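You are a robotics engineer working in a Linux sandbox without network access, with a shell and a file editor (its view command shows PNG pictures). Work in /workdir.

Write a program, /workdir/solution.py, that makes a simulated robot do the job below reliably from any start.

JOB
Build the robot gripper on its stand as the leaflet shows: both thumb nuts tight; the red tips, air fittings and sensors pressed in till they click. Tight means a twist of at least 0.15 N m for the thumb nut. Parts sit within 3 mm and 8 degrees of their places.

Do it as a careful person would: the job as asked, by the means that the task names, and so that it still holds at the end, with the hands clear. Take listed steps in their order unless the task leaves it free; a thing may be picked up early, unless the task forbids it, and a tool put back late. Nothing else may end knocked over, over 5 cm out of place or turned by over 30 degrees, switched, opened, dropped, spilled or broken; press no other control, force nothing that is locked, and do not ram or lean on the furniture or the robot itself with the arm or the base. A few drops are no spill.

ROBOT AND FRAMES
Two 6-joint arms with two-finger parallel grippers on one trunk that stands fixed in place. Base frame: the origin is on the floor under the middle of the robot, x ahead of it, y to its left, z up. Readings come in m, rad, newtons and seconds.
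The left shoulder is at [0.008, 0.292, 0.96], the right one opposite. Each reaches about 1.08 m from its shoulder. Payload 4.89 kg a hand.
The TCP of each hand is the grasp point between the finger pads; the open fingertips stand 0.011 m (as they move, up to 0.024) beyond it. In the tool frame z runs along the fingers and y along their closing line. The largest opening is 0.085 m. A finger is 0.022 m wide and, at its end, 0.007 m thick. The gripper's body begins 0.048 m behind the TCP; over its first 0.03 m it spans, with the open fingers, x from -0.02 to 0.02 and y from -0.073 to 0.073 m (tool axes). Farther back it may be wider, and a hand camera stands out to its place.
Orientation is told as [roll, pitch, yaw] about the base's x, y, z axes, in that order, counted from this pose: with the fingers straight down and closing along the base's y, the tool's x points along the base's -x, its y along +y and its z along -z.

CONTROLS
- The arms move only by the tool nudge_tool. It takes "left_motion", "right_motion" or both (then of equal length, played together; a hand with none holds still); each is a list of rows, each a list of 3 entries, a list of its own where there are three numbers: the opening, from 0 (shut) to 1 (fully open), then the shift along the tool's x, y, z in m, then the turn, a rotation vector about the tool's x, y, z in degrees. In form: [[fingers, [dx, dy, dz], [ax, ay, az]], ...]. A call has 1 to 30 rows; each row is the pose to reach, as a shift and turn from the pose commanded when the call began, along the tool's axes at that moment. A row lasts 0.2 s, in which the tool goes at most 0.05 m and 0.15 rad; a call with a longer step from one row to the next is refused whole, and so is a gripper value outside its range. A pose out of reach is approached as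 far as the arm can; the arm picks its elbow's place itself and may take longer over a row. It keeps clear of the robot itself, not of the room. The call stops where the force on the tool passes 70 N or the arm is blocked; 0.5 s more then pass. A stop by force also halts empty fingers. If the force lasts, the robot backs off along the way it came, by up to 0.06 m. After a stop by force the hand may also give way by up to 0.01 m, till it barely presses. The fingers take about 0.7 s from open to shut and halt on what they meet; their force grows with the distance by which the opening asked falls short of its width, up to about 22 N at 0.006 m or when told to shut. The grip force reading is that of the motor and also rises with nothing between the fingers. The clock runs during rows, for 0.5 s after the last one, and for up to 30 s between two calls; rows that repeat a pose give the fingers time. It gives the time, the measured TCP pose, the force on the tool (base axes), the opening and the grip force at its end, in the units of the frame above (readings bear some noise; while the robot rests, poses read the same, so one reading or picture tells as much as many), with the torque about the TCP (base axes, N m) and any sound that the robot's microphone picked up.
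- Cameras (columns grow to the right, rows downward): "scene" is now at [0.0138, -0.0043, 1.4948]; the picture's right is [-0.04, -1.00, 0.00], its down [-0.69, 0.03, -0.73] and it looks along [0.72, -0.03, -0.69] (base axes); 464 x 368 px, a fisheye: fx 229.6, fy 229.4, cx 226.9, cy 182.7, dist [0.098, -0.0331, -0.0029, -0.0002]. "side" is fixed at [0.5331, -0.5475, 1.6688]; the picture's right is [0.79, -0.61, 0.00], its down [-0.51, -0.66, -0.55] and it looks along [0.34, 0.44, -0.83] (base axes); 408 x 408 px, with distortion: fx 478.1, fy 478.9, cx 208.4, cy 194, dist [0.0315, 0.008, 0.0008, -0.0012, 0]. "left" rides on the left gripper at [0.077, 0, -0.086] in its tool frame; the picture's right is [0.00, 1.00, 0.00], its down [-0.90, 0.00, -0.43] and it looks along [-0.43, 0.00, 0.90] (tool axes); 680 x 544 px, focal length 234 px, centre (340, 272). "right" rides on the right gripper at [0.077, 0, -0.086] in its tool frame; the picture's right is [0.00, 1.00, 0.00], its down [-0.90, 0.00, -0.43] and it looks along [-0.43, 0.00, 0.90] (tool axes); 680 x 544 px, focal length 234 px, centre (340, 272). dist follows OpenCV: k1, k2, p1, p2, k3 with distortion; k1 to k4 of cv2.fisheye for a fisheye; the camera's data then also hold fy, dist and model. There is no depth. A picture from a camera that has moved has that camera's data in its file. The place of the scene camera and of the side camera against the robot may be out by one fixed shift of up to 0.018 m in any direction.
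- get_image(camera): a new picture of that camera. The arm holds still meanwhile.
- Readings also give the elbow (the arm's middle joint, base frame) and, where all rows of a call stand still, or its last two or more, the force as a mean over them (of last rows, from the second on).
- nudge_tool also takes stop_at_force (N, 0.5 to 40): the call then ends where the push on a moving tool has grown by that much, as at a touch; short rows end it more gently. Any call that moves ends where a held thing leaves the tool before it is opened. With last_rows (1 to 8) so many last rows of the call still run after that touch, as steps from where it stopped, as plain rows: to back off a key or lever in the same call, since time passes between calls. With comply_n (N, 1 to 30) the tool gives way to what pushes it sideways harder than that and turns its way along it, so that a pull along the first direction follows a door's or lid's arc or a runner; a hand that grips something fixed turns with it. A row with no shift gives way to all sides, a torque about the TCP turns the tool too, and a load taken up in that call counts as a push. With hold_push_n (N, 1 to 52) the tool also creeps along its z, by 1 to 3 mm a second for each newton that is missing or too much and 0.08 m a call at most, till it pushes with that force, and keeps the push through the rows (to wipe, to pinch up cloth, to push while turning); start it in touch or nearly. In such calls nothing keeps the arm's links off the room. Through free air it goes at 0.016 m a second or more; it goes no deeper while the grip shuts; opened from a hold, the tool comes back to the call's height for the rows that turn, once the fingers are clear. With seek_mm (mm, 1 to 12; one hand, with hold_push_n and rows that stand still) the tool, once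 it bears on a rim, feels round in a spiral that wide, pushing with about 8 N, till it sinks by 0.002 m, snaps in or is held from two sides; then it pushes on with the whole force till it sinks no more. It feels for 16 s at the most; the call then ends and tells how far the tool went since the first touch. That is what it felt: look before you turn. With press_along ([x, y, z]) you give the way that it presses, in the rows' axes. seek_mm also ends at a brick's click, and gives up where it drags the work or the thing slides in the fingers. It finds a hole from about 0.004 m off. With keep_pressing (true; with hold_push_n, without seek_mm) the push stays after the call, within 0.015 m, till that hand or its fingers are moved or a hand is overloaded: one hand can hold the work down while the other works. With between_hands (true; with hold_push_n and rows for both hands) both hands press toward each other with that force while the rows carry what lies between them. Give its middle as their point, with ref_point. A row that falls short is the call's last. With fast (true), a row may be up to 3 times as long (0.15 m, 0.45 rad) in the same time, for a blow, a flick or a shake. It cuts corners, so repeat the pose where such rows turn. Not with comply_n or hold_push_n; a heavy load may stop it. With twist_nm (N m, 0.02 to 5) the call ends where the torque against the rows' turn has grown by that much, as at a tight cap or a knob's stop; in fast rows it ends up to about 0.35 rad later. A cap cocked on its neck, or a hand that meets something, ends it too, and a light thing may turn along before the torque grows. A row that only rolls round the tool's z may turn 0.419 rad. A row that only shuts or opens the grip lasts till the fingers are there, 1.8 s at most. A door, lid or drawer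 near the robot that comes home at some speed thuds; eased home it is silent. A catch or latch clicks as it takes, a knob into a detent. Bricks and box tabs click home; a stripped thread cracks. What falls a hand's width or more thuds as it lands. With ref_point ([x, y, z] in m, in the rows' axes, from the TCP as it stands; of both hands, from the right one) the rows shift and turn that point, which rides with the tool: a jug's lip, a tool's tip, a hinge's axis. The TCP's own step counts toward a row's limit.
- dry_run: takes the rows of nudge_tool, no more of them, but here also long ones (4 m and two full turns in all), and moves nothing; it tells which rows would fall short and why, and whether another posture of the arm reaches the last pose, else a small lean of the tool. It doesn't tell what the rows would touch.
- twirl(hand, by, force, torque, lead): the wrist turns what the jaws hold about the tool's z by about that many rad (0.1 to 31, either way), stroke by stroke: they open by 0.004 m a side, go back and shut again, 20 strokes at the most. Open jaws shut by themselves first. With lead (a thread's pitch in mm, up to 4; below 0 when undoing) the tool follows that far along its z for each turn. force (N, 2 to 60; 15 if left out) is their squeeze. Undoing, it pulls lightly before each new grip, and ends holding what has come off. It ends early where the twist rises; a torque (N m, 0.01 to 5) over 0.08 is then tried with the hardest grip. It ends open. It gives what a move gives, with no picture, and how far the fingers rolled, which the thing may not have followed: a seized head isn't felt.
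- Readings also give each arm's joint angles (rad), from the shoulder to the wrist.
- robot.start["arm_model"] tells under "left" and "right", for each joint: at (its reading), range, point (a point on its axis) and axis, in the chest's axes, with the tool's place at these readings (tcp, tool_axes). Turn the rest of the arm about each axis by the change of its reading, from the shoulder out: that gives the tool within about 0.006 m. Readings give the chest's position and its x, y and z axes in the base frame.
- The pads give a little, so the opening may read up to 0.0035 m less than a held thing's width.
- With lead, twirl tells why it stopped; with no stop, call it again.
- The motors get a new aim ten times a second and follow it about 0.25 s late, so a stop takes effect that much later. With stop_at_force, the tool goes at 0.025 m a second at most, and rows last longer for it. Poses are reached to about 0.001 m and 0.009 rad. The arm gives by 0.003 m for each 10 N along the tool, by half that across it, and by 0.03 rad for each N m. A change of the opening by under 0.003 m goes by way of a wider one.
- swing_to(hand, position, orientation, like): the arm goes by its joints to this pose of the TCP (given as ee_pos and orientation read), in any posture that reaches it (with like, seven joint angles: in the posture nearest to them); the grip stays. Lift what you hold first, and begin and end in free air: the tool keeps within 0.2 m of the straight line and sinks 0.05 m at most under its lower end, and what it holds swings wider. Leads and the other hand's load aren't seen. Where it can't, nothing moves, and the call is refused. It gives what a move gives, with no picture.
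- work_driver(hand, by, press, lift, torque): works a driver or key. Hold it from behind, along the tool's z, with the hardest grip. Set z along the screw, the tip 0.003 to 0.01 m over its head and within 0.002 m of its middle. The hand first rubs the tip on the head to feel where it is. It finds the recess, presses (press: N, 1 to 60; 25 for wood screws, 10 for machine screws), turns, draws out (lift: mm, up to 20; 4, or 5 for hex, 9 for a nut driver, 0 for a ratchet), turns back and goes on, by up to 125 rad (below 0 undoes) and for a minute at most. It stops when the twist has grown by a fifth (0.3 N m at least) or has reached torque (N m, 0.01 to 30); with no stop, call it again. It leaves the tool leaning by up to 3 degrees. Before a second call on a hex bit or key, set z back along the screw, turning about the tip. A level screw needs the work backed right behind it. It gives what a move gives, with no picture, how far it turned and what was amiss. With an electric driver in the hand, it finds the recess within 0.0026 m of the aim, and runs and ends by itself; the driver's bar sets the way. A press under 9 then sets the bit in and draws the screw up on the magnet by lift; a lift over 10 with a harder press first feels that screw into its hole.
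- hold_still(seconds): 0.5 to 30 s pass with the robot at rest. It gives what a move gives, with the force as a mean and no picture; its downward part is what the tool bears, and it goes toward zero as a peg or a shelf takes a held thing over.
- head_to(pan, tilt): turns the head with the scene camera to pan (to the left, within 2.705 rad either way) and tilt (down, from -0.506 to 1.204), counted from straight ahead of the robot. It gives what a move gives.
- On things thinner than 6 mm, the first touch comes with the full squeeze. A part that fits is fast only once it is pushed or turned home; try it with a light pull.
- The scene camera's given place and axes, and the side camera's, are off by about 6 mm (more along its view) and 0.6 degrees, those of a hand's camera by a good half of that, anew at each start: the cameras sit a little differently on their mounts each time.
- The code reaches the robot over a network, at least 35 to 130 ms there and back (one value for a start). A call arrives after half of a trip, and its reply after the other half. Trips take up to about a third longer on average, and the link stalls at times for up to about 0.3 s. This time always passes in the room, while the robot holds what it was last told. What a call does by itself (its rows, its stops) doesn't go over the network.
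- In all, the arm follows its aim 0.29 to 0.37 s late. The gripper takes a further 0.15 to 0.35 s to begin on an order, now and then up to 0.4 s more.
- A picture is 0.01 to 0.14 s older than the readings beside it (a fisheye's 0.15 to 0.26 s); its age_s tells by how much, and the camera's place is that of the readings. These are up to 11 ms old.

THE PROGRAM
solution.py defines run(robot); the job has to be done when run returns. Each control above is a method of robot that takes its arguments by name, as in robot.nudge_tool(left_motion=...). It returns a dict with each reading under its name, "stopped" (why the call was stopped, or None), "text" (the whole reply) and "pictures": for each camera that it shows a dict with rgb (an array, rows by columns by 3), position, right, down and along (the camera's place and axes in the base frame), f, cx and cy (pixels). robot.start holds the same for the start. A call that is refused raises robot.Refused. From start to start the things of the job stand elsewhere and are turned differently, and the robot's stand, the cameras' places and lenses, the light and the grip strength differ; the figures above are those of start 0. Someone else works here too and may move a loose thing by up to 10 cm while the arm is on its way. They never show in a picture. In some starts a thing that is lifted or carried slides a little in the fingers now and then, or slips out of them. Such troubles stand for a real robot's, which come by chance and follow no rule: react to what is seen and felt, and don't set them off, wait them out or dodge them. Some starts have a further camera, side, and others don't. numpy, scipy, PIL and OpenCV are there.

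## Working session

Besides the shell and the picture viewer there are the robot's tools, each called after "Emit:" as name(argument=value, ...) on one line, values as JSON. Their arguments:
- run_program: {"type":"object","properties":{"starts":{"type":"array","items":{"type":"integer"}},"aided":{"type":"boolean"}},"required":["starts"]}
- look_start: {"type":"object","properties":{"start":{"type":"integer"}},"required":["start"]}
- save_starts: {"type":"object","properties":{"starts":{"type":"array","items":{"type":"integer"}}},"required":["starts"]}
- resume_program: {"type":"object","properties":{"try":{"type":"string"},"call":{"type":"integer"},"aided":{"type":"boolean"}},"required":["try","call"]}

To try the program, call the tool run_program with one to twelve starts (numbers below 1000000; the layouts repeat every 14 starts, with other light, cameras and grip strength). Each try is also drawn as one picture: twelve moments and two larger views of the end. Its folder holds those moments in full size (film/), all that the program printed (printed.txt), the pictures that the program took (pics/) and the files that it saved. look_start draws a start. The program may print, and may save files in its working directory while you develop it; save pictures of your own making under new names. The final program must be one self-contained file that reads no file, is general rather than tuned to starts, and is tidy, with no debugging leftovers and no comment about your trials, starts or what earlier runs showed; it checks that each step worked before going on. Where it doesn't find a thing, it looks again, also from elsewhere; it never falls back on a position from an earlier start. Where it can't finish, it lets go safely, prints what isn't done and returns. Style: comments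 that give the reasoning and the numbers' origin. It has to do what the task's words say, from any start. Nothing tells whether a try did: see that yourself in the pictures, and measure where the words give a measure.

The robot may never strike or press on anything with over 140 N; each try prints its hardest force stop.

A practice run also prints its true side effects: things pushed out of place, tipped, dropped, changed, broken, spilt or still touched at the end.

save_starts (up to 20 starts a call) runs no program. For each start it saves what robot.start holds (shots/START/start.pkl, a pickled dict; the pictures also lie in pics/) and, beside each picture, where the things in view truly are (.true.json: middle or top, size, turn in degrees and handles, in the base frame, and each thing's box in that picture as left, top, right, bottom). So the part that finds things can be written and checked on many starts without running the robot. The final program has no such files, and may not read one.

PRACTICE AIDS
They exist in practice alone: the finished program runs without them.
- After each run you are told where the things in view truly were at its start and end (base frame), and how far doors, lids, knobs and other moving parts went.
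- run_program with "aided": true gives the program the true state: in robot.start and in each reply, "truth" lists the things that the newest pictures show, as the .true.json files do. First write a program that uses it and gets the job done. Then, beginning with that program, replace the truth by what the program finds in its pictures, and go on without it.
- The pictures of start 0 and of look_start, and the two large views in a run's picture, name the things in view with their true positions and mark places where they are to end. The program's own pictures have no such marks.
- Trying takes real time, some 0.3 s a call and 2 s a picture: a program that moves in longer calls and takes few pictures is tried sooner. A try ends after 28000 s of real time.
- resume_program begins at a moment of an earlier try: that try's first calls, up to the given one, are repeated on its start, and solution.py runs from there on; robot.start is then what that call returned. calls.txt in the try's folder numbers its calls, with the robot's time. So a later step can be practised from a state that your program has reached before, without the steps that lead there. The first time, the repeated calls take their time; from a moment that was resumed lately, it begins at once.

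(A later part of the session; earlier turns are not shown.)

```bash
cd /workdir && cat src/p8*.py src/p9*.py
```

```text
# ---------------------------------------------------------------- handling parts

LIFT = 28 * MM          # a part is carried at least this high: over the flat things, wherever they are
APPROACH = 12 * MM      # a part is brought in this far over its first touch
THREAD = 6.1 * MM       # a nut drops onto its stud till this far from tight; the pitch is 1 mm
TIGHT = 0.21            # N m; the job asks for 0.15, and the pads slide at 0.25 to 0.35
ROUNDING = 1.2 * MM     # a part's top lies about so far over its drawn edges
# How far a mounted part may sit from its place: shifts (mm) and turns (degrees) in its own axes.
# A rack can slide in the housing, and a finger leans on its rack.
PLAY = {RACK: ((2, 0.3, 0.3), (0.3, 0.3, 0.3)), FINGER: ((1.2, 0.7, 0.7), (3, 2, 1.5)), TIP: ((1, 1, 1), (2, 2, 2))}
NO_PLAY = (0.5, 0.5, 0.5), (0.5, 0.5, 0.5)


class Worker:
    """Does the steps, checks each, and makes good what goes wrong."""

    def __init__(self, cell, steps):
        self.cell, self.steps = cell, steps
        self.last_look = None       # the newest picture of the gripper being built

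    def cover(self, hand, thing):
        """What can hide a part from a hand's camera."""
        return np.concatenate([self.cell.solids(but=thing)[2:], hand.finger_solids()]
                              + ([hand.load.solids()] if hand.load and hand.load is not thing else []))

    def hover(self, hand, stance):
        """A pose over a stance, and an opening, with which the camera sees past the fingers."""
        solids, (_, tool, opening, way) = self.cell.solids(hand), stance
        for wide, height in itertools.product((FULL, opening + 0.025, opening), (HOVER, HOVER + 0.025, HOVER + 0.05)):
            T, wide = shifted(tool, height * way), min(wide, FULL)
            if hand.slack(T) > SLACK / 2 and hand.clearance(T, solids, gripper_balls(wide)) > 8 * MM:
                return T, wide
        return shifted(tool, HOVER * way), opening

    def pick(self, carry):
        hand, grip, thing, (_, planned, opening, way) = carry.hand, carry.grip, carry.thing, carry.pick
        thing.pose = carry.start
        above, hand.opening = self.hover(hand, carry.pick)
        self.cell.travel(hand, above)
        view = hand.view()
        there = not thing.sure or thing.confirm([view], self.cover(hand, thing)) > 0.35
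        note("hover", view.n, *thing.dbg)
        if not there:
            raise Trouble(f"the {thing.kind.name} is no longer where it was")
        tool = thing.pose @ grip.pose
        hand.set_opening(opening)
        hand.go(shifted(above, (tool - planned)[:3, 3] - 10 * MM * way) @ frame((inv(planned) @ tool)[:3, :3]))
        if hand.ease(tool, 5 * MM, 6):
            raise Trouble(f"the fingers met something on the way to the {thing.kind.name}")
        e = err(tool, hand.pose)
        hand.home_in(tool)
        hand.set_opening(max(0, grip.width - 10 * MM) * thing.sure)     # well past the 6 mm that give the full squeeze
        note("shut", hand.width / MM, e[:3], err(tool, hand.pose), hand.force, hand.reply[hand.side + "_grip_force"])
        if not (-4 * MM < hand.width - grip.width < 3 * MM if thing.sure else hand.width > 4 * MM):
            if hand.width < hand.opening + 1.5 * MM:
                self.cell.ghosts += [thing.middle()] * (not thing.sure)
            hand.set_opening(opening)
            raise Trouble(f"the fingers didn't get the {thing.kind.name}")
        # The pads centre the part and square it; only along them does it stay where it stood.
        off = inv(hand.pose) @ tool
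        hand.load, hand.hold = thing, twist([off[0, 3], 0, off[2, 3], 0, unspin(off)[1], 0]) @ inv(grip.pose)
        if thing.sure:
            hand.go(shifted(hand.aim, LIFT / way[2] * way))
        elif hand.ease(shifted(hand.aim, HOVER * way), 5 * MM, 15):
            hand.load = None
            hand.set_opening(opening)
            raise Trouble(f"the {thing.kind.name} is caught")

    def check_hold(self, hand):
        """Looks whether the load has slid down in the fingers. One picture tells that to about 1 mm;
        a swivel it tells only for the big parts."""
        thing, view, cover = hand.load, hand.view(), hand.finger_solids()
        pivot = flat(*hand.pose[:3, 3])

        def pose_of(x):
            return pivot @ frame(spin(x[3] * hand.pose[:3, 1]), x[:3]) @ inv(pivot) @ hand.pose @ hand.hold

        spread = [0.4 * MM, 0.4 * MM, MM, 0.05 if thing.kind.size > 0.1 else 1e-5]
        x, match = max((fit(thing.kind.shape, pose_of, [0, 0, -slide * MM, 0], spread, [view], (3, 2, 2), cover)
                        for slide in (0, 3, 6, 9)), key=lambda f: f[1] + 5 * f[0][2])
        note("hold", view.n, match, x[:3] / MM, x[3] / DEG, hand.width / MM)
        LOG.setdefault('held', []).append((view.n, thing.kind.name, hand.hold))
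        if match > 0.45 and (x[2] < -2 * MM or abs(x[3]) > 1.5 * DEG):
            thing.pose = pose_of(x)
            hand.hold = inv(hand.pose) @ thing.pose
        return view

    def let_go(self, hand, opening, way=UP):
        hand.load = None
        hand.set_opening(min(FULL, max(opening, hand.width + 4 * MM)))
        hand.rise(0.04 if way[2] > 0.99 else HOVER, way)

    def set_down(self, hand, pose, stance, doubtful):
        """Lowers the load onto the table till it touches. In doubt, looks how it has come to lie."""
        thing = hand.load
        self.cell.travel(hand, raised(pose, LIFT) @ inv(hand.hold))
        self.check_hold(hand)
        if not hand.ease(raised(pose, 4 * MM) @ inv(hand.hold), 3 * MM, 5):
            hand.ease(raised(pose, (-3 if thing.sure else -8) * MM) @ inv(hand.hold), MM, 4)
        note("set", err(pose, thing.pose))
        thing.pose = frame(pose[:3, :3], np.r_[thing.pose[:2, 3], pose[2, 3]])
        self.let_go(hand, stance.opening, stance.way)
        if doubtful:
            self.cell.lose(thing, thing.middle())
            self.cell.search(thing.kind)
            note("relook", [(t.kind.name, (t.middle() / MM).round(), t.pose[2, :3].round(2), round(float(t.match), 2)) for t in self.cell.things[-1:]])

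    def enter(self, hand, step, goal):
        """Lowers the load into its place, feels for the hole if it meets the rim, and pushes it home.
        Returns how far it has stopped short, and whether it clicked."""
        axis, heard = goal[:3, 2], ""

        def tool_at(height):
            return shifted(goal, height * axis) @ inv(hand.hold)

        def short():
            return (hand.load.pose - goal)[:3, 3] @ axis - (THREAD if step.kind is NUT else 0)

        touched = hand.ease(tool_at(step.rise + 3 * MM), 3 * MM, 5)
        if not touched:
            hand.home_in(tool_at(step.rise + 3 * MM))
            note("near", err(goal, hand.load.pose))
            touched = hand.ease(tool_at(step.rise - 4 * MM), MM, 5)
        note("enter", touched, err(goal, hand.load.pose), hand.force)
        for force, seek in ((8, touched), (10, True)) + ((20, False), (30, False)) * step.clicks:
            if force == 10 and step.clicks and short() < step.rise / 2:
                continue
            hand.push(force, short(), -axis, **({"seek_mm": 3} if seek else {}))
            heard += hand.reply["text"]
            note("push", force, seek, (hand.reply['stopped'] or '')[:40], err(goal, hand.load.pose), hand.force, extras(hand.reply))
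            if "snap" in heard if step.clicks else short() < 1.5 * MM:
                break
            if force >= 10 and short() > step.rise - 3 * MM:
                break
        return short(), "snap" in heard

    def tighten(self, hand, seat, grip):
        """Spins a nut down till it seats, then twists it 4 degrees past tight. Returns whether the wrist felt that.
        The hand creeps upward as it twirls, so each round begins at a set height."""
        def tool_at(turn, height):
            return raised(seat @ flat(0, 0, 0, turn) @ grip.pose, NUT.free - grip.corners[:, 2].min() + height)

        hand.load = None
        for _ in range(8):
            hand.set_opening(grip.width + 10 * MM)
            hand.go(tool_at(0, 2.5 * MM))       # one call takes the nut down by about 3 mm
            stopped = hand.twirl(by=31, torque=0.07, lead=1)
            note("twirl", stopped, err(tool_at(0, 0), hand.pose), hand.width / MM, extras(hand.reply))
            if "shut on nothing" in (stopped or ""):
                return False
            if stopped:
                hand.set_opening(grip.width + 10 * MM)
                hand.go(tool_at(0.6, 0))
                hand.set_opening(0.0)
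                # Short rows, since the arm stops a third of a second late.
                stopped = hand.play([tool_at(0.6 - 0.05 * i, 0) for i in range(1, 31)], twist_nm=TIGHT)
                note("twist", stopped, err(tool_at(0.6, 0), hand.pose), hand.width / MM, hand.force, hand.torque, extras(hand.reply))
                if "the torque grew" in (stopped or ""):
                    hand.play([hand.aim @ flat(0, 0, 0, 0.07)])
                    note("static", hand.torque)
                    return True
        return False

    def press(self, hand, thing, grip, high, force):
        """Presses on a part's top with the fingertips, from up to high over its place. Returns how
        far over its place it then stands; that is below 0 if nothing was there."""
        opening = grip.width - 6 * MM if thing.kind in (HOUSING, COVER, COLLAR) else 0.0     # astride a pin or stud
        tool, balls = thing.pose @ grip.pose, gripper_balls(opening)
        tool = next(raised(tool, h + ROUNDING) for h in np.arange(0.06, -0.03, -0.25 * MM)
                    if gap(balls_at(raised(tool, h), balls), thing.solids()) < 0)
        hand.go(raised(tool, high + 15 * MM))
        hand.set_opening(opening)
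        hand.ease(raised(tool, high + 4 * MM), 3 * MM, 5)
        if hand.ease(raised(tool, -5 * MM), MM, 5):
            hand.push(force, high, -UP)
        over = hand.pose[2, 3] - tool[2, 3]
        note("press", over / MM, hand.force, extras(hand.reply))
        hand.rise(0.04)
        return over

    def insert(self, carry, step):
        """Mounts the part that the hand holds, and checks that it sits."""
        hand, thing, cell = carry.hand, carry.thing, self.cell
        cell.travel(hand, raised(carry.end, step.rise + APPROACH) @ inv(hand.hold))
        for _ in range(3):
            view, goal = self.check_hold(hand), carry.end
            if step.onto:       # the part it goes onto may have shifted
                base = copy.copy(step.onto.thing)
                base.refit([view, self.last_look], self.cover(hand, step.onto.thing), *PLAY[base.kind])
                note("base", *base.dbg, err(step.onto.goal(cell.stand), base.pose))
                goal = base.pose @ inv(step.onto.thing.pose) @ goal
            short, clicked = self.enter(hand, step, goal)
            if short < step.rise - 3 * MM - (THREAD if step.kind is NUT else 0):
                break
            hand.go(raised(goal, step.rise + APPROACH) @ inv(hand.hold))
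        else:
            raise Trouble(f"the {thing.kind.name} would not go into its place")
        if step.kind is not NUT:
            self.let_go(hand, carry.place.opening)
        self.finish(carry, step, goal, short, clicked if step.clicks else short < 1.5 * MM)

    def finish(self, carry, step, goal, short, felt_home):
        """Sees to it that a part which has entered its place sits there. Unless both the feel and a
        picture say so, the fingertips press it home and measure its height."""
        hand, thing = carry.hand, carry.thing
        thing.pose = goal
        if step.kind is NUT:
            tight, felt_home = self.tighten(hand, goal, carry.grip), False
            self.let_go(hand, carry.grip.width + 10 * MM)
            if not tight:
                raise Trouble("the thumb nut didn't get tight")
        above, hand.opening = self.hover(hand, carry.place._replace(tool=goal @ carry.grip.pose))
        hand.follow(hand.line(hand.aim, above) + [above] * 2)
        self.last_look = hand.view()
        LOG.setdefault('after', []).append((self.last_look.n, thing.kind.name, goal, True))
        seen = Thing(thing.kind, goal)
        there = seen.refit([self.last_look], self.cover(hand, thing), *PLAY.get(thing.kind, NO_PLAY))
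        note("after", self.last_look.n, *seen.dbg)
        over = 0 if felt_home and there else self.press(hand, thing, carry.grip, max(0, short), 35 if step.clicks else 12)
        if abs(over) > (4 if felt_home and step.clicks else 2.5) * MM:
            raise Trouble(f"the {thing.kind.name} doesn't sit in its place")
        thing.pose = seen.pose if thing.kind in PLAY else goal
        thing.mounted, step.thing = True, thing

    def find_in_place(self, carry, step, views):
        """Whether a lost part is in its place, or part way into it; it then counts as found there."""
        thing, goal, cover = carry.thing, carry.end, self.cell.solids()[2:]
        tries = [Thing(thing.kind, raised(goal, height)) for height in np.arange(0, step.rise + MM, 4 * MM)]
        for guess in tries:
            guess.refit(views, cover, (1, 1, 2), (4, 4, 1), (3, 2, 2))
        best = max(tries, key=lambda t: t.match)
        note("in place?", best.match, err(goal, best.pose))
        if best.match > 0.5 and all(norm(best.middle() - p) > 0.012 for p in self.cell.ghosts):
            thing.pose, thing.sure = best.pose, False
            self.cell.things.append(thing)
        return thing in self.cell.things

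    def recover(self, carry, step):
        """After a mishap: puts what is still held on the table, or else looks what has become of the part."""
        hand, thing, cell = carry.hand, carry.thing, self.cell
        for pose, stance in [(carry.end, carry.place)] * (not carry.final) + [(carry.start, carry.pick)]:
            with contextlib.suppress(Trouble):
                if hand.load:
                    return self.set_down(hand, pose, stance, True)
        if hand.load:
            raise Trouble(f"the {thing.kind.name} could not be put back")
        near = hand.pose[:3, 3]
        hand.rise(max(0.02, TABLE_Z + 0.11 - near[2]))
        if thing in cell.things:
            cell.lose(thing, near)
        views = cell.look_round(near)
        if carry.final and thing.kind in cell.missing() and norm((near - carry.place.tool[:3, 3])[:2]) < 0.04 \
                and self.find_in_place(carry, step, views):
            high = thing.pose[2, 3] - carry.end[2, 3]
            if step.pressed < 2:        # if pressing doesn't seat it, it is taken out again
                step.pressed += 1
                hand.opening = carry.place.opening
                cell.travel(hand, raised(carry.place.tool, high + 0.045))
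                try:
                    self.finish(carry, step, carry.end, high, False)
                except Trouble as trouble:
                    note("TROUBLE", str(trouble))
                    return self.recover(carry, step)
        cell.search(thing.kind, views)
        note("found", [(t.kind.name, (t.middle() / MM).round(), t.pose[2, :3].round(2), round(t.match, 2)) for t in cell.things[-1:]])

    def next_parts(self, step):
        """The parts that could serve a step. One that lies askew goes first: it may be in the way."""
        if not self.cell.loose(step.kind):
            self.cell.search(step.kind)
        things = self.cell.loose(step.kind)
        return [t for t in things if not t.sure] or things

    def carries(self, step, things):
        """What could be done next for a step, the most direct first."""
        cell, goal = self.cell, step.goal(self.cell.stand)
        things = sorted(things, key=lambda t: norm(t.middle() - goal[:3, 3]))
        for thing in things:
            if thing.sure:
                yield Planner(cell, thing).next_carry(goal, step.rise + APPROACH, step.steepest)
        for thing in things:
            yield Planner(cell, thing, awkward=True).into_the_open()
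        for thing, other in sorted(itertools.product(things, cell.things), key=lambda p: norm(p[0].middle() - p[1].middle())):
            if other is not thing and other.kind in KINDS and not other.mounted \
                    and norm(thing.middle() - other.middle()) < 0.06 + (thing.kind.size + other.kind.size) / 2:
                yield Planner(cell, other, awkward=True).into_the_open()

    def attempt(self, carry, step=None):
        note("==", carry.thing.kind.name, carry.hand.side, carry.final, carry.cost, carry.grip.family, carry.grip.corners[:, 2].min() / MM)
        try:
            self.pick(carry)
            if carry.final:
                self.insert(carry, step)
            else:
                self.set_down(carry.hand, carry.end, carry.place, carry.doubtful)
        except Trouble as trouble:
            note("TROUBLE", str(trouble), carry.hand.pose[:3, 3] / MM)
            self.cell.failed_picks.append(carry.pick.tool)
            self.recover(carry, step)

    def clear_stand(self):
        """Moves parts away from the stand that the growing gripper would make hard to take."""
        cell = self.cell
        for kind in KINDS:
            before = itertools.takewhile(lambda s: s.kind is not kind, self.steps)
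            coming = [Thing(s.kind, s.goal(cell.stand)) for s in before]
            for thing in cell.loose(kind):
                if thing in cell.things and norm((thing.middle() - cell.stand[:3, 3])[:2]) < 0.15:
                    later = next(Planner(cell, thing, coming).ferries(thing.pose, kind.rests[:1]), None)
                    if not later or later.cost > 1.5:
                        now = next(Planner(cell, thing).ferries(thing.pose, kind.rests[:1]), None)
                        if now and (not later or later.cost > now.cost + 0.7):
                            self.attempt(now)

    def mount(self, step):
        cell, name = self.cell, step.kind.name
        for _ in range(20):
            things = self.next_parts(step)
            if not things:
                raise Trouble(f"a {name} was not found")
            carry = next(filter(None, self.carries(step, things)), None)
            if carry:
                self.attempt(carry, step)
            else:       # perhaps they were misread
                note("NO CARRY", [(t.middle() / MM, t.pose[2, :3]) for t in things])
                for thing in things:
                    cell.ghosts += [thing.middle()] * (not thing.sure)
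                    cell.lose(thing, thing.middle())
            if step.thing:
                return
        raise Trouble(f"the {name} could not be mounted")

    def withdraw(self):
        """Lowers what is still held till it rests on something, lets go, and takes the hands away."""
        for hand in self.cell.hands:
            with contextlib.suppress(Trouble):
                if hand.load:
                    hand.ease(raised(hand.aim, TABLE_Z - hand.aim[2, 3]), 3 * MM, 4)
                    self.let_go(hand, FULL)
        for hand in self.cell.hands:
            with contextlib.suppress(Trouble):
                if self.cell.stand is not None:
                    self.cell.park(hand)




def run(robot):
    cell, steps = Cell(robot), leaflet_steps()
    worker = Worker(cell, steps)
    try:
        cell.survey()
        worker.clear_stand()
        for step in steps:
            worker.mount(step)
    except (Trouble, robot.Refused) as trouble:
        print("Stopped:", trouble)
    worker.withdraw()
    undone = [step.kind.name for step in steps if not step.thing]
    print("Not mounted: " + ", ".join(undone) if undone else "The gripper is built.")
```

```bash
cd /workdir && cat src/p0*.py src/p1*.py
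```

```text
import collections
import contextlib
import copy
import functools
import itertools
import math

import cv2
import numpy as np
from numpy.linalg import inv, norm
from scipy.spatial import ConvexHull
from scipy.spatial.transform import Rotation

MM = 1e-3
DEG = math.pi / 180
UP = np.array([0.0, 0.0, 1.0])
DOWN = np.diag([-1.0, 1.0, -1.0])   # the tool's axes at orientation [0, 0, 0]


class Trouble(Exception):
    """A step went wrong; the message says how."""


class NoWay(Trouble):
    """No clear way to a pose is known; nothing has moved."""


# ---------------------------------------------------------------- poses (4 x 4, metres)

def spin(w):
    return cv2.Rodrigues(np.asarray(w, float))[0]


def unspin(R):
    return Rotation.from_matrix(R[:3, :3]).as_rotvec()


def frame(R=np.eye(3), p=(0, 0, 0)):
    T = np.eye(4)
    T[:3, :3], T[:3, 3] = R, p
    return T


def flat(x, y, z, yaw=0.0):
    return frame(spin([0, 0, yaw]), (x, y, z))


def twist(v):
    return frame(spin(v[3:6]), v[:3])


def apply(T, X):
    return X @ T[:3, :3].T + T[:3, 3]


def shifted(T, d):
    return frame(T[:3, :3], T[:3, 3] + d)


def raised(T, h):
    return shifted(T, h * UP)


def unit(v):
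    return v / (norm(v, axis=-1, keepdims=True) + 1e-12)


def wrap(a):
    return (a + math.pi) % (2 * math.pi) - math.pi


def apart(A, B):
    """Distance and angle between two poses."""
    return norm(A[:3, 3] - B[:3, 3]), norm(unspin(A[:3, :3].T @ B[:3, :3]))


def tool_axes(yaw, lean=(0, 0)):
    """The tool turned by yaw, its fingers then swung from straight down toward lean (x, y; rad)."""
    return spin([lean[1], -lean[0], 0]) @ spin([0, 0, yaw]) @ DOWN


def yaw_and_lean(T):
    lean = unit(T[:2, 2]) * math.acos(np.clip(-T[2, 2], -1, 1))
    R = tool_axes(0, lean).T @ T[:3, :3]
    return math.atan2(-R[1, 0], R[0, 0]), lean


# ---------------------------------------------------------------- shapes (given in mm)

def rect(x0, x1, y0, y1):
    return np.array([[x0, y0], [x1, y0], [x1, y1], [x0, y1]], float)


def ngon(x, y, d, n=12):
    a = np.arange(n) * 2 * np.pi / n
    return np.stack([x + d / 2 * np.cos(a), y + d / 2 * np.sin(a)], 1)


def spaced(a, b, step):
    """Evenly spread points between a and b, about step apart."""
    a, b = np.asarray(a, float), np.asarray(b, float)
    n = max(1, round(norm(b - a) / step))
    return a + np.multiply.outer((np.arange(n) + 0.5) / n, b - a)


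def depth_in(planes, P):
    """Signed distance of points from convex solids (rows of 14 planes); short at corners."""
    return (P @ planes[..., :3].reshape(-1, 3).T - planes[..., 3].ravel()).reshape(len(P), -1, 14).max(2)


class Shape:
    """A thing made of upright prisms: its edges to fit, its coloured skin and its solids."""

    def __init__(self, step=1.5):
        self.step = step
        self.points, self.tangents = np.zeros((0, 3)), np.zeros((0, 3))
        self.skin, self.facing, self.paint = np.zeros((0, 3)), np.zeros((0, 3)), np.zeros(0, int)
        self.corners, self.planes = np.zeros((0, 3)), np.zeros((0, 14, 4))
        self.rounds = []

    def edge(self, P, T):
        self.points = np.vstack([self.points, P * MM])
        self.tangents = np.vstack([self.tangents, np.broadcast_to(T, P.shape)])
        return self

    def line(self, a, b):
        return self.edge(spaced(a, b, self.step), unit(np.subtract(b, a)))

    def loop(self, poly, z):
        for a, b in zip(poly, np.roll(poly, -1, 0)):
            self.line([*a, z], [*b, z])
        return self

    def ring(self, x, y, d, z):
        P = ngon(0, 0, d, max(12, round(np.pi * d / self.step)))
        return self.edge(np.c_[P + [x, y], np.full(len(P), z)], unit(np.c_[-P[:, 1], P[:, 0], 0 * P[:, 0]]))

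    def solid(self, corners):
        planes = np.unique(ConvexHull(corners * MM).equations.round(7), axis=0) * [1, 1, 1, -1]
        self.planes = np.concatenate([self.planes, np.resize(planes, (1, 14, 4))])
        self.corners = np.vstack([self.corners, corners * MM])
        return self

    def prism(self, poly, z0, z1, paint=None):
        self.solid(np.array([[*p, z] for p in poly for z in (z0, z1)]))
        if paint is not None:
            step = 2 * self.step
            lid = itertools.product(*(spaced(c.min(), c.max(), step) for c in poly.T))
            patches = [[*p, z, 0, 0, n] for p in lid for z, n in ((z0, -1), (z1, 1))
                       if cv2.pointPolygonTest(poly.astype(np.float32), p, True) > 0.7]
            for a, b in zip(poly, np.roll(poly, -1, 0)):
                patches += [[*p, z, *unit(b - a)[::-1] * [1, -1], 0]
                            for p in spaced(a, b, step) for z in spaced(z0, z1, step)]
            patches = np.array(patches)
            self.skin = np.vstack([self.skin, patches[:, :3] * MM])
            self.facing = np.vstack([self.facing, patches[:, 3:]])
            self.paint = np.r_[self.paint, [paint] * len(patches)]
            bare = depth_in(self.planes, self.skin + self.facing * 0.2 * MM).min(1) > 0
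            self.skin, self.facing, self.paint = self.skin[bare], self.facing[bare], self.paint[bare]
        return self

    def faint(self):
        """Edges that show too seldom or too vaguely to be fitted, unless the underside is in view."""
        return Shape(self.step)

    def walls(self, poly, z0, z1):
        for p in poly:
            self.line([*p, z0], [*p, z1])
        return self.loop(poly, z0)

    def box(self, x0, x1, y0, y1, z0, z1, paint=None, sides=True):
        poly = rect(x0, x1, y0, y1)
        (self if sides else self.faint).walls(poly, z0, z1)
        return self.prism(poly, z0, z1, paint).loop(poly, z1)

    def rod(self, x, y, d, z0, z1, paint=None):
        self.rounds.append((x, y, d / 2, spaced(z0, z1, self.step)))
        return self.prism(ngon(x, y, d), z0, z1, paint).ring(x, y, d, z0).ring(x, y, d, z1)

    def solids_at(self, T):
        n = self.planes[..., :3] @ T[:3, :3].T
        return np.concatenate([n, (self.planes[..., 3] + n @ T[:3, 3])[..., None]], 2)

    def edges(self, eye):
        """Points and tangents of the edges seen from eye, with the outlines of round pieces."""
        drawn = [self, self.faint] if eye[2] < 0 else [self]
        P, T = [s.points for s in drawn], [s.tangents for s in drawn]
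        for x, y, r, z in self.rounds:
            d = eye[:2] / MM - [x, y]
            for side in (-1, 1):
                a = math.atan2(d[1], d[0]) + side * math.acos(r / max(r, norm(d)))
                P.append(np.c_[0 * z + x + r * math.cos(a), 0 * z + y + r * math.sin(a), z] * MM)
                T.append(np.tile(UP, (len(z), 1)))
        P, T = np.vstack(P), np.vstack(T)
        seen = ~hidden(self.planes, P, eye)
        return P[seen], T[seen]


def hidden(planes, P, eye):
    """Whether a solid lies between each point and the eye. The solids are shrunk by 0.25 mm so
    that a point on a face that is turned to the eye counts as seen."""
    normals, offsets = planes[..., :3].reshape(-1, 3), planes[..., 3].ravel() - 0.25 * MM
    a = (P @ normals.T - offsets).reshape(len(P), len(planes), 14)
    b = (normals @ eye - offsets).reshape(1, len(planes), 14)
    t = a / np.where(a == b, 1e-9, a - b)
    enters = np.where(a > 0, np.where(b > 0, 2, t), 0).max(2)
    leaves = np.where((a <= 0) & (b > 0), t, 1).min(2)
    return (enters < leaves).any(1)


def onto(solids, points):
    """The points, each lifted to the top of the solids that stand over it."""
    top = points[..., 2]
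    for planes in solids:
        slopes = np.where(np.abs(planes[:, 2]) < 1e-6, 1e-6, planes[:, 2])
        z = (planes[:, 3] - points[..., :2] @ planes[:, :2].T) / slopes
        high, low = z[..., slopes > 0].min(-1), z[..., slopes < 0].max(-1)
        top = np.where(high > low, np.maximum(top, high), top)
    return np.concatenate([points[..., :2], top[..., None]], -1)


# ---------------------------------------------------------------- the things of the job
# All sizes are in mm, measured from close pictures. Edges are rounded, so the heights of the
# drawn edges lie a little under the full heights.

TABLE_Z = 0.74
METAL, DARK, RED, BLUE, YELLOW, TABLE = range(6)


def stand_shape():
    """Its frame: origin on the table under its middle, x along the studs, y toward the leaflet."""
    s = Shape(2.5).box(-84.3, 84.3, -54.4, 54.4, 0, 9.4, sides=False)
    s.box(-57.6, 57.6, -27.65, 27.65, 9.4, 29.5, sides=False)
    s.faint.loop(rect(-45, 45, -48, -36), 10).loop(rect(-39, 39, -44.5, -39.5), 10)     # a label and its print
    for a in (-1, 1):
        s.ring(22 * a, 0, 11.05, 29.5).rod(47 * a, 0, 5.75, 29.5, 102.2)
        for b in (-1, 1):
            s.ring(76 * a, 46 * b, 8.75, 13).ring(76 * a, 46 * b, 4.2, 13)
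    return s


def leaflet_shape():
    """The leaflet on its easel; origin in the middle of its lower edge."""
    s = Shape(8).solid(np.array([[x, y, z] for x in (-210, 210)
                                 for y, z in ((0, 0), (144, 267), (192, 267), (192, 0))]))
    face = np.array([[-210, 0, 2], [210, 0, 2], [210, 143, 267], [-210, 143, 267]])
    for a, b in zip(face, np.roll(face, -1, 0)):
        s.line(a, b)
    return s


def strip_shape():
    """The black strip with six holes, which the job doesn't need."""
    s = Shape(3).box(-110, 110, -20, 20, 0, 16.6, DARK, sides=False)
    for x, d in zip(range(-90, 91, 36), (10.6, 10.6, 8.4, 8.4, 12.6, 12.6)):
        s.ring(x, 0, d, 16.6)
    return s


def adapter_shape():
    s = Shape(2.2).box(-57.7, 57.7, -27.9, 27.9, 0, 13.2, BLUE, sides=False)
    for a, z in itertools.product((-1, 1), (0, 13.2)):
        s.ring(47 * a, 0, 6.4, z).ring(22 * a, 0, 10, z)
    return s


def housing_shape():
    s = Shape(2.2).box(-87.5, 87.5, -27.8, 27.8, 0, 17.5, METAL, sides=False).rod(0, 0, 5.6, 17.5, 35)
    pocket = np.array([(35.4, -21.8), (35.4, -8.2), (13, -8.2), (13, 8.2), (35.4, 8.2), (35.4, 21.8)])
    for poly in (rect(-57.6, 57.6, -27.8, 27.8), np.vstack([pocket, -pocket])):
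        s.loop(poly, 29.3).faint.walls(poly, 17.5, 29.3)
    for a in (-1, 1):
        for wall in ((-57.6, 57.6, 21.8, 27.8), (35.4, 57.6, -21.8, 21.8), (13, 35.4, -8.2, 8.2)):
            s.prism(a * rect(*wall), 17.5, 29.3, METAL)
        s.ring(47 * a, 0, 6.6, 29.3).ring(47 * a, 0, 6.6, 0)
        for y, outer, inner in ((13.9, 20.7, 11.9), (-13.9, 16.7, 7.1)):    # yellow port, blue port
            s.ring(74.7 * a, y * a, outer, 17.6).ring(74.7 * a, y * a, inner, 17.6).ring(74.7 * a, y * a, inner, 0)
    return s


def cover_shape():
    s = Shape(2.2).box(-57.5, 57.5, -27.6, 27.6, 0, 7.2, DARK)
    for a, z in itertools.product((-1, 1), (0, 7.2)):
        s.ring(47 * a, 0, 6.6, z).loop(a * rect(6.8, 31.4, 8.5, 21.6), z)
    return s.ring(0, 0, 12.3, 0).ring(0, 0, 12.3, 7.2)


def turned_shape(*pieces, bore=None):
    """A round part from its pieces (diameter, top, paint), bottom up."""
    s, bottom = Shape(1.3), 0
    for d, top, paint in pieces:
        s.rod(0, 0, d, bottom, top, paint)
        bottom = top
    return s.ring(0, 0, bore, bottom).ring(0, 0, bore, 0) if bore else s


STAND, LEAFLET = stand_shape(), leaflet_shape()
# The table and the wall behind it, in the stand's frame.
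ROOM = Shape(8).box(-429, 429, -263.5, 333, -40, 0, sides=False).prism(rect(-2000, 2000, 335, 600), -700, 2000)
UNSEEN = Shape().prism(rect(-429, 429, -263, 333), 0, 62)       # where parts may stand, till that is known
OVER_STAND = Shape().prism(rect(-84, 84, -54, 54), 0, 500)
IDLE_HAND = Shape().prism(rect(-130, 130, -130, 130), -320, 30)     # a hand and its wrist, tool frame


def faces(width, z0, z1, breadth=0, angle=90, middle=(0, 0), cost=0.0):
    """A pair of faces to grip, width apart along the direction angle; round ones have no breadth.
    Their own frame has its y across them."""
    return [(width, (z0, z1), breadth, flat(middle[0] * MM, middle[1] * MM, 0, (angle - 90) * DEG), cost)]


def block(x, y, dx, dy, z0, z1):
    """The grips on a block. Those across its corners serve only to fetch it from the edge of reach."""
    across = math.atan2(dy, dx) / DEG
    return (faces(dy, z0, z1, dx - 2, 90, (x, y)) + faces(dx, z0, z1, dy - 2, 0, (x, y), 0.3)
            + [faces(math.hypot(dx, dy) - 1, z0, z1, 0, a, (x, y), 4.0)[0] for a in (across, -across)])


def ends(height, size, x=0, y=0):
    """The grip on a part's top and underside, on a patch of this size."""
    return [(height, (-size / 2, size / 2), size, frame(spin([90 * DEG, 0, 0]), np.array([x, y, height / 2]) * MM), 0.3)]


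DIRECTIONS = Rotation.random(300, 0).apply(UP)


class Kind:
    """A kind of part. Its frame: origin in the middle of its underside, z up as it is mounted.
    ways: how many turns about z leave it the same (0: all); reversible: the same upside down;
    free: how high over its underside the fingertips must stay for it to go home;
    spare: further faces, by which it can be got out of an awkward place."""

    def __init__(self, name, count, shape, ways, faces, free, spare=(), reversible=False):
        self.name, self.count, self.shape, self.ways = name, count, shape, ways
        self.faces, self.free, self.spare, self.reversible = faces, free * MM, spare, reversible
        self.paint = np.bincount(shape.paint, minlength=5) / len(shape.paint)
        self.middle = shape.skin.mean(0)        # near enough to its centre of mass
        self.size = np.ptp(shape.corners, axis=0).max()
        self.balls = np.pad(np.vstack([shape.corners, shape.skin[::len(shape.skin) // 60]]), ((0, 0), (0, 1)))
        self.flip = frame(np.diag([1, -1, -1]), [0, 0, shape.corners[:, 2].max()])
        self.rests = self.find_rests()

    def lying(self, R):
        """The pose with these axes in which it touches a table, its middle over the origin."""
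        return frame(R, np.r_[-(R @ self.middle)[:2], -(self.shape.corners @ R[2]).min()])

    def uprightness(self, T):
        return abs(T[2, 2]) if self.reversible else T[2, 2]

    def find_rests(self):
        """Poses in which it can lie on a table, upright first: on those faces of its hull from
        which it would have to be tipped by 6 degrees or more."""
        hull, rests = ConvexHull(self.shape.corners), []
        for normal in sorted(np.unique(hull.equations[:, :3].round(6), axis=0), key=lambda n: n[2]):
            twins = [normal * [a, a, b] for a in ((1, -1) if self.ways == 2 else (1,))
                     for b in ((1, -1) if self.reversible else (1,))]
            if any(abs(n[2] + T[2, 2]) < 0.02 if self.ways == 0 else n @ T[2, :3] < -0.99 for n in twins for T in rests):
                continue
            T = self.lying(Rotation.align_vectors([-UP], [normal])[0].as_matrix())
            P = apply(T, self.shape.corners)
            foot = cv2.convexHull((P[P[:, 2] < 0.3 * MM, :2] / MM).astype(np.float32))
            if cv2.pointPolygonTest(foot, (0, 0), True) * MM > math.tan(6 * DEG) * apply(T, self.middle)[2]:
                rests.append(T)
        return rests

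    def tilts(self, rest):
        """Poses on an edge from which it falls into this rest: 15 degrees short of balancing."""
        axis = unit(np.cross(UP, rest[:3, 2])) if abs(rest[2, 2]) < 0.98 else rest[:3, 1]
        for quarter in range(4):
            hinge = spin(90 * DEG * quarter * UP) @ axis
            poses = [self.lying(spin(tilt * DEG * hinge) @ rest[:3, :3]) for tilt in range(0, 90, 5)]
            balanced = np.argmax(np.r_[np.diff([apply(T, self.middle)[2] for T in poses]), 0] <= 0)
            if balanced > 4:
                yield poses[balanced - 3]

    def outlines(self):
        """For each of DIRECTIONS, 48 of the edge points that are seen from there, with their tangents."""
        seen = [np.hstack(self.shape.edges(self.middle + 0.25 * d)) for d in DIRECTIONS]
        return np.array([E[np.linspace(0, len(E) - 1, 48).astype(int)] for E in seen], np.float32)

    def turns(self, step=15):
        """The turns that leave it the same; those of a round part step degrees apart."""
        turns = np.array([flat(0, 0, 0, a * DEG) for a in range(0, 360, 360 // self.ways if self.ways else step)])
        return np.concatenate([turns, turns @ self.flip]) if self.reversible else turns


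DOWEL = Kind("dowel", 2, turned_shape((9.9, 26.8, METAL)), 0, faces(10, 1, 27), 17, ends(28, 7), reversible=True)
ADAPTER = Kind("adapter plate", 1, adapter_shape(), 2, faces(56, 1, 13, 16), 2,
               faces(56, 1, 13, 60) + ends(14, 20, 0, 16), reversible=True)
HOUSING = Kind("housing", 1, housing_shape(), 2, faces(56, 6, 29, 16), 6, faces(56, 1, 29, 60) + ends(30, 14, 0, 20))
PINION = Kind("pinion", 1, turned_shape((18.6, 10.2, YELLOW), (11, 19.7, YELLOW), bore=5.9), 0,
              faces(12, 11, 20) + faces(17.5, 1, 10, cost=0.3), 13, ends(20, 8))
RACK = Kind("rack", 2, Shape().box(-31.7, 31.7, -5.8, 6.5, 0, 11, METAL).box(11, 27.3, -5.8, 6.5, 11, 32.6, METAL), 1,
            block(19.1, 0.3, 16.3, 13, 12, 33), 14,
            faces(13, 1, 11, 50, 90, (0, 0.3)) + faces(64, 1, 11, 11, 0) + ends(34, 12, 19.1) + ends(11.5, 12, -5))
COVER = Kind("cover plate", 1, cover_shape(), 2, faces(56, 1, 7, 16), 1.2, faces(56, 1, 7, 60) + ends(8, 20, 0, 16))
COLLAR = Kind("collar", 2, turned_shape((15.8, 8.4, DARK), bore=6.6), 0, faces(16, 1, 8), 1.5, ends(9, 11), reversible=True)
NUT = Kind("thumb nut", 2, turned_shape((16, 4.6, YELLOW), (21.4, 17.1, YELLOW), bore=5.8), 0,
           faces(21.2, 6, 17), 8.5, ends(18, 12))
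FINGER = Kind("finger", 2, Shape().box(-12, 12, -17, 16.7, 0, 17.5, METAL).box(-4.9, 4.9, -17, -0.8, 17.5, 58.6, METAL), 1,
              block(0, -8.8, 10, 16.4, 24, 52), 24, block(0, 0, 24, 34, 1, 17)[:2] + ends(60, 9, 0, -8.8))
TIP = Kind("red tip", 2, Shape().box(-8.2, 8.2, -11.2, 11.2, 0, 20.3, RED).loop(rect(-5.2, 5.2, -8.4, 8.4), 0), 2,
           block(0, 0, 17, 23, 3, 20), 3, ends(22, 14))
SENSOR = Kind("sensor", 2, turned_shape((11, 3.5, YELLOW), (11.3, 18, METAL), (16, 22, METAL), (12.4, 35.3, METAL),
                                        (13.2, 46.3, YELLOW)), 0, faces(14, 27, 47), 27, faces(11.5, 1, 18) + ends(48, 8))
FITTING = Kind("air fitting", 2, turned_shape((7.1, 12.5, YELLOW), (13.2, 21.7, METAL), (13, 32.8, DARK),
                                              (13.8, 36.9, BLUE), bore=4.9), 0, faces(13.8, 22, 37), 22, ends(38, 6))
KINDS = [DOWEL, ADAPTER, HOUSING, PINION, RACK, COVER, COLLAR, NUT, FINGER, TIP, SENSOR, FITTING]
STRIP = Kind("strip", 1, strip_shape(), 2, [], 0)
STRIP.rests = STRIP.rests[:1]
RISE = 12 * MM      # the cover plate starts on a rest this high
RISER = Shape().box(-49, 49, -11, 11, 0, 2).box(-42, -34, -21, 21, 0, 12).box(34, 42, -21, 21, 0, 12)
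```

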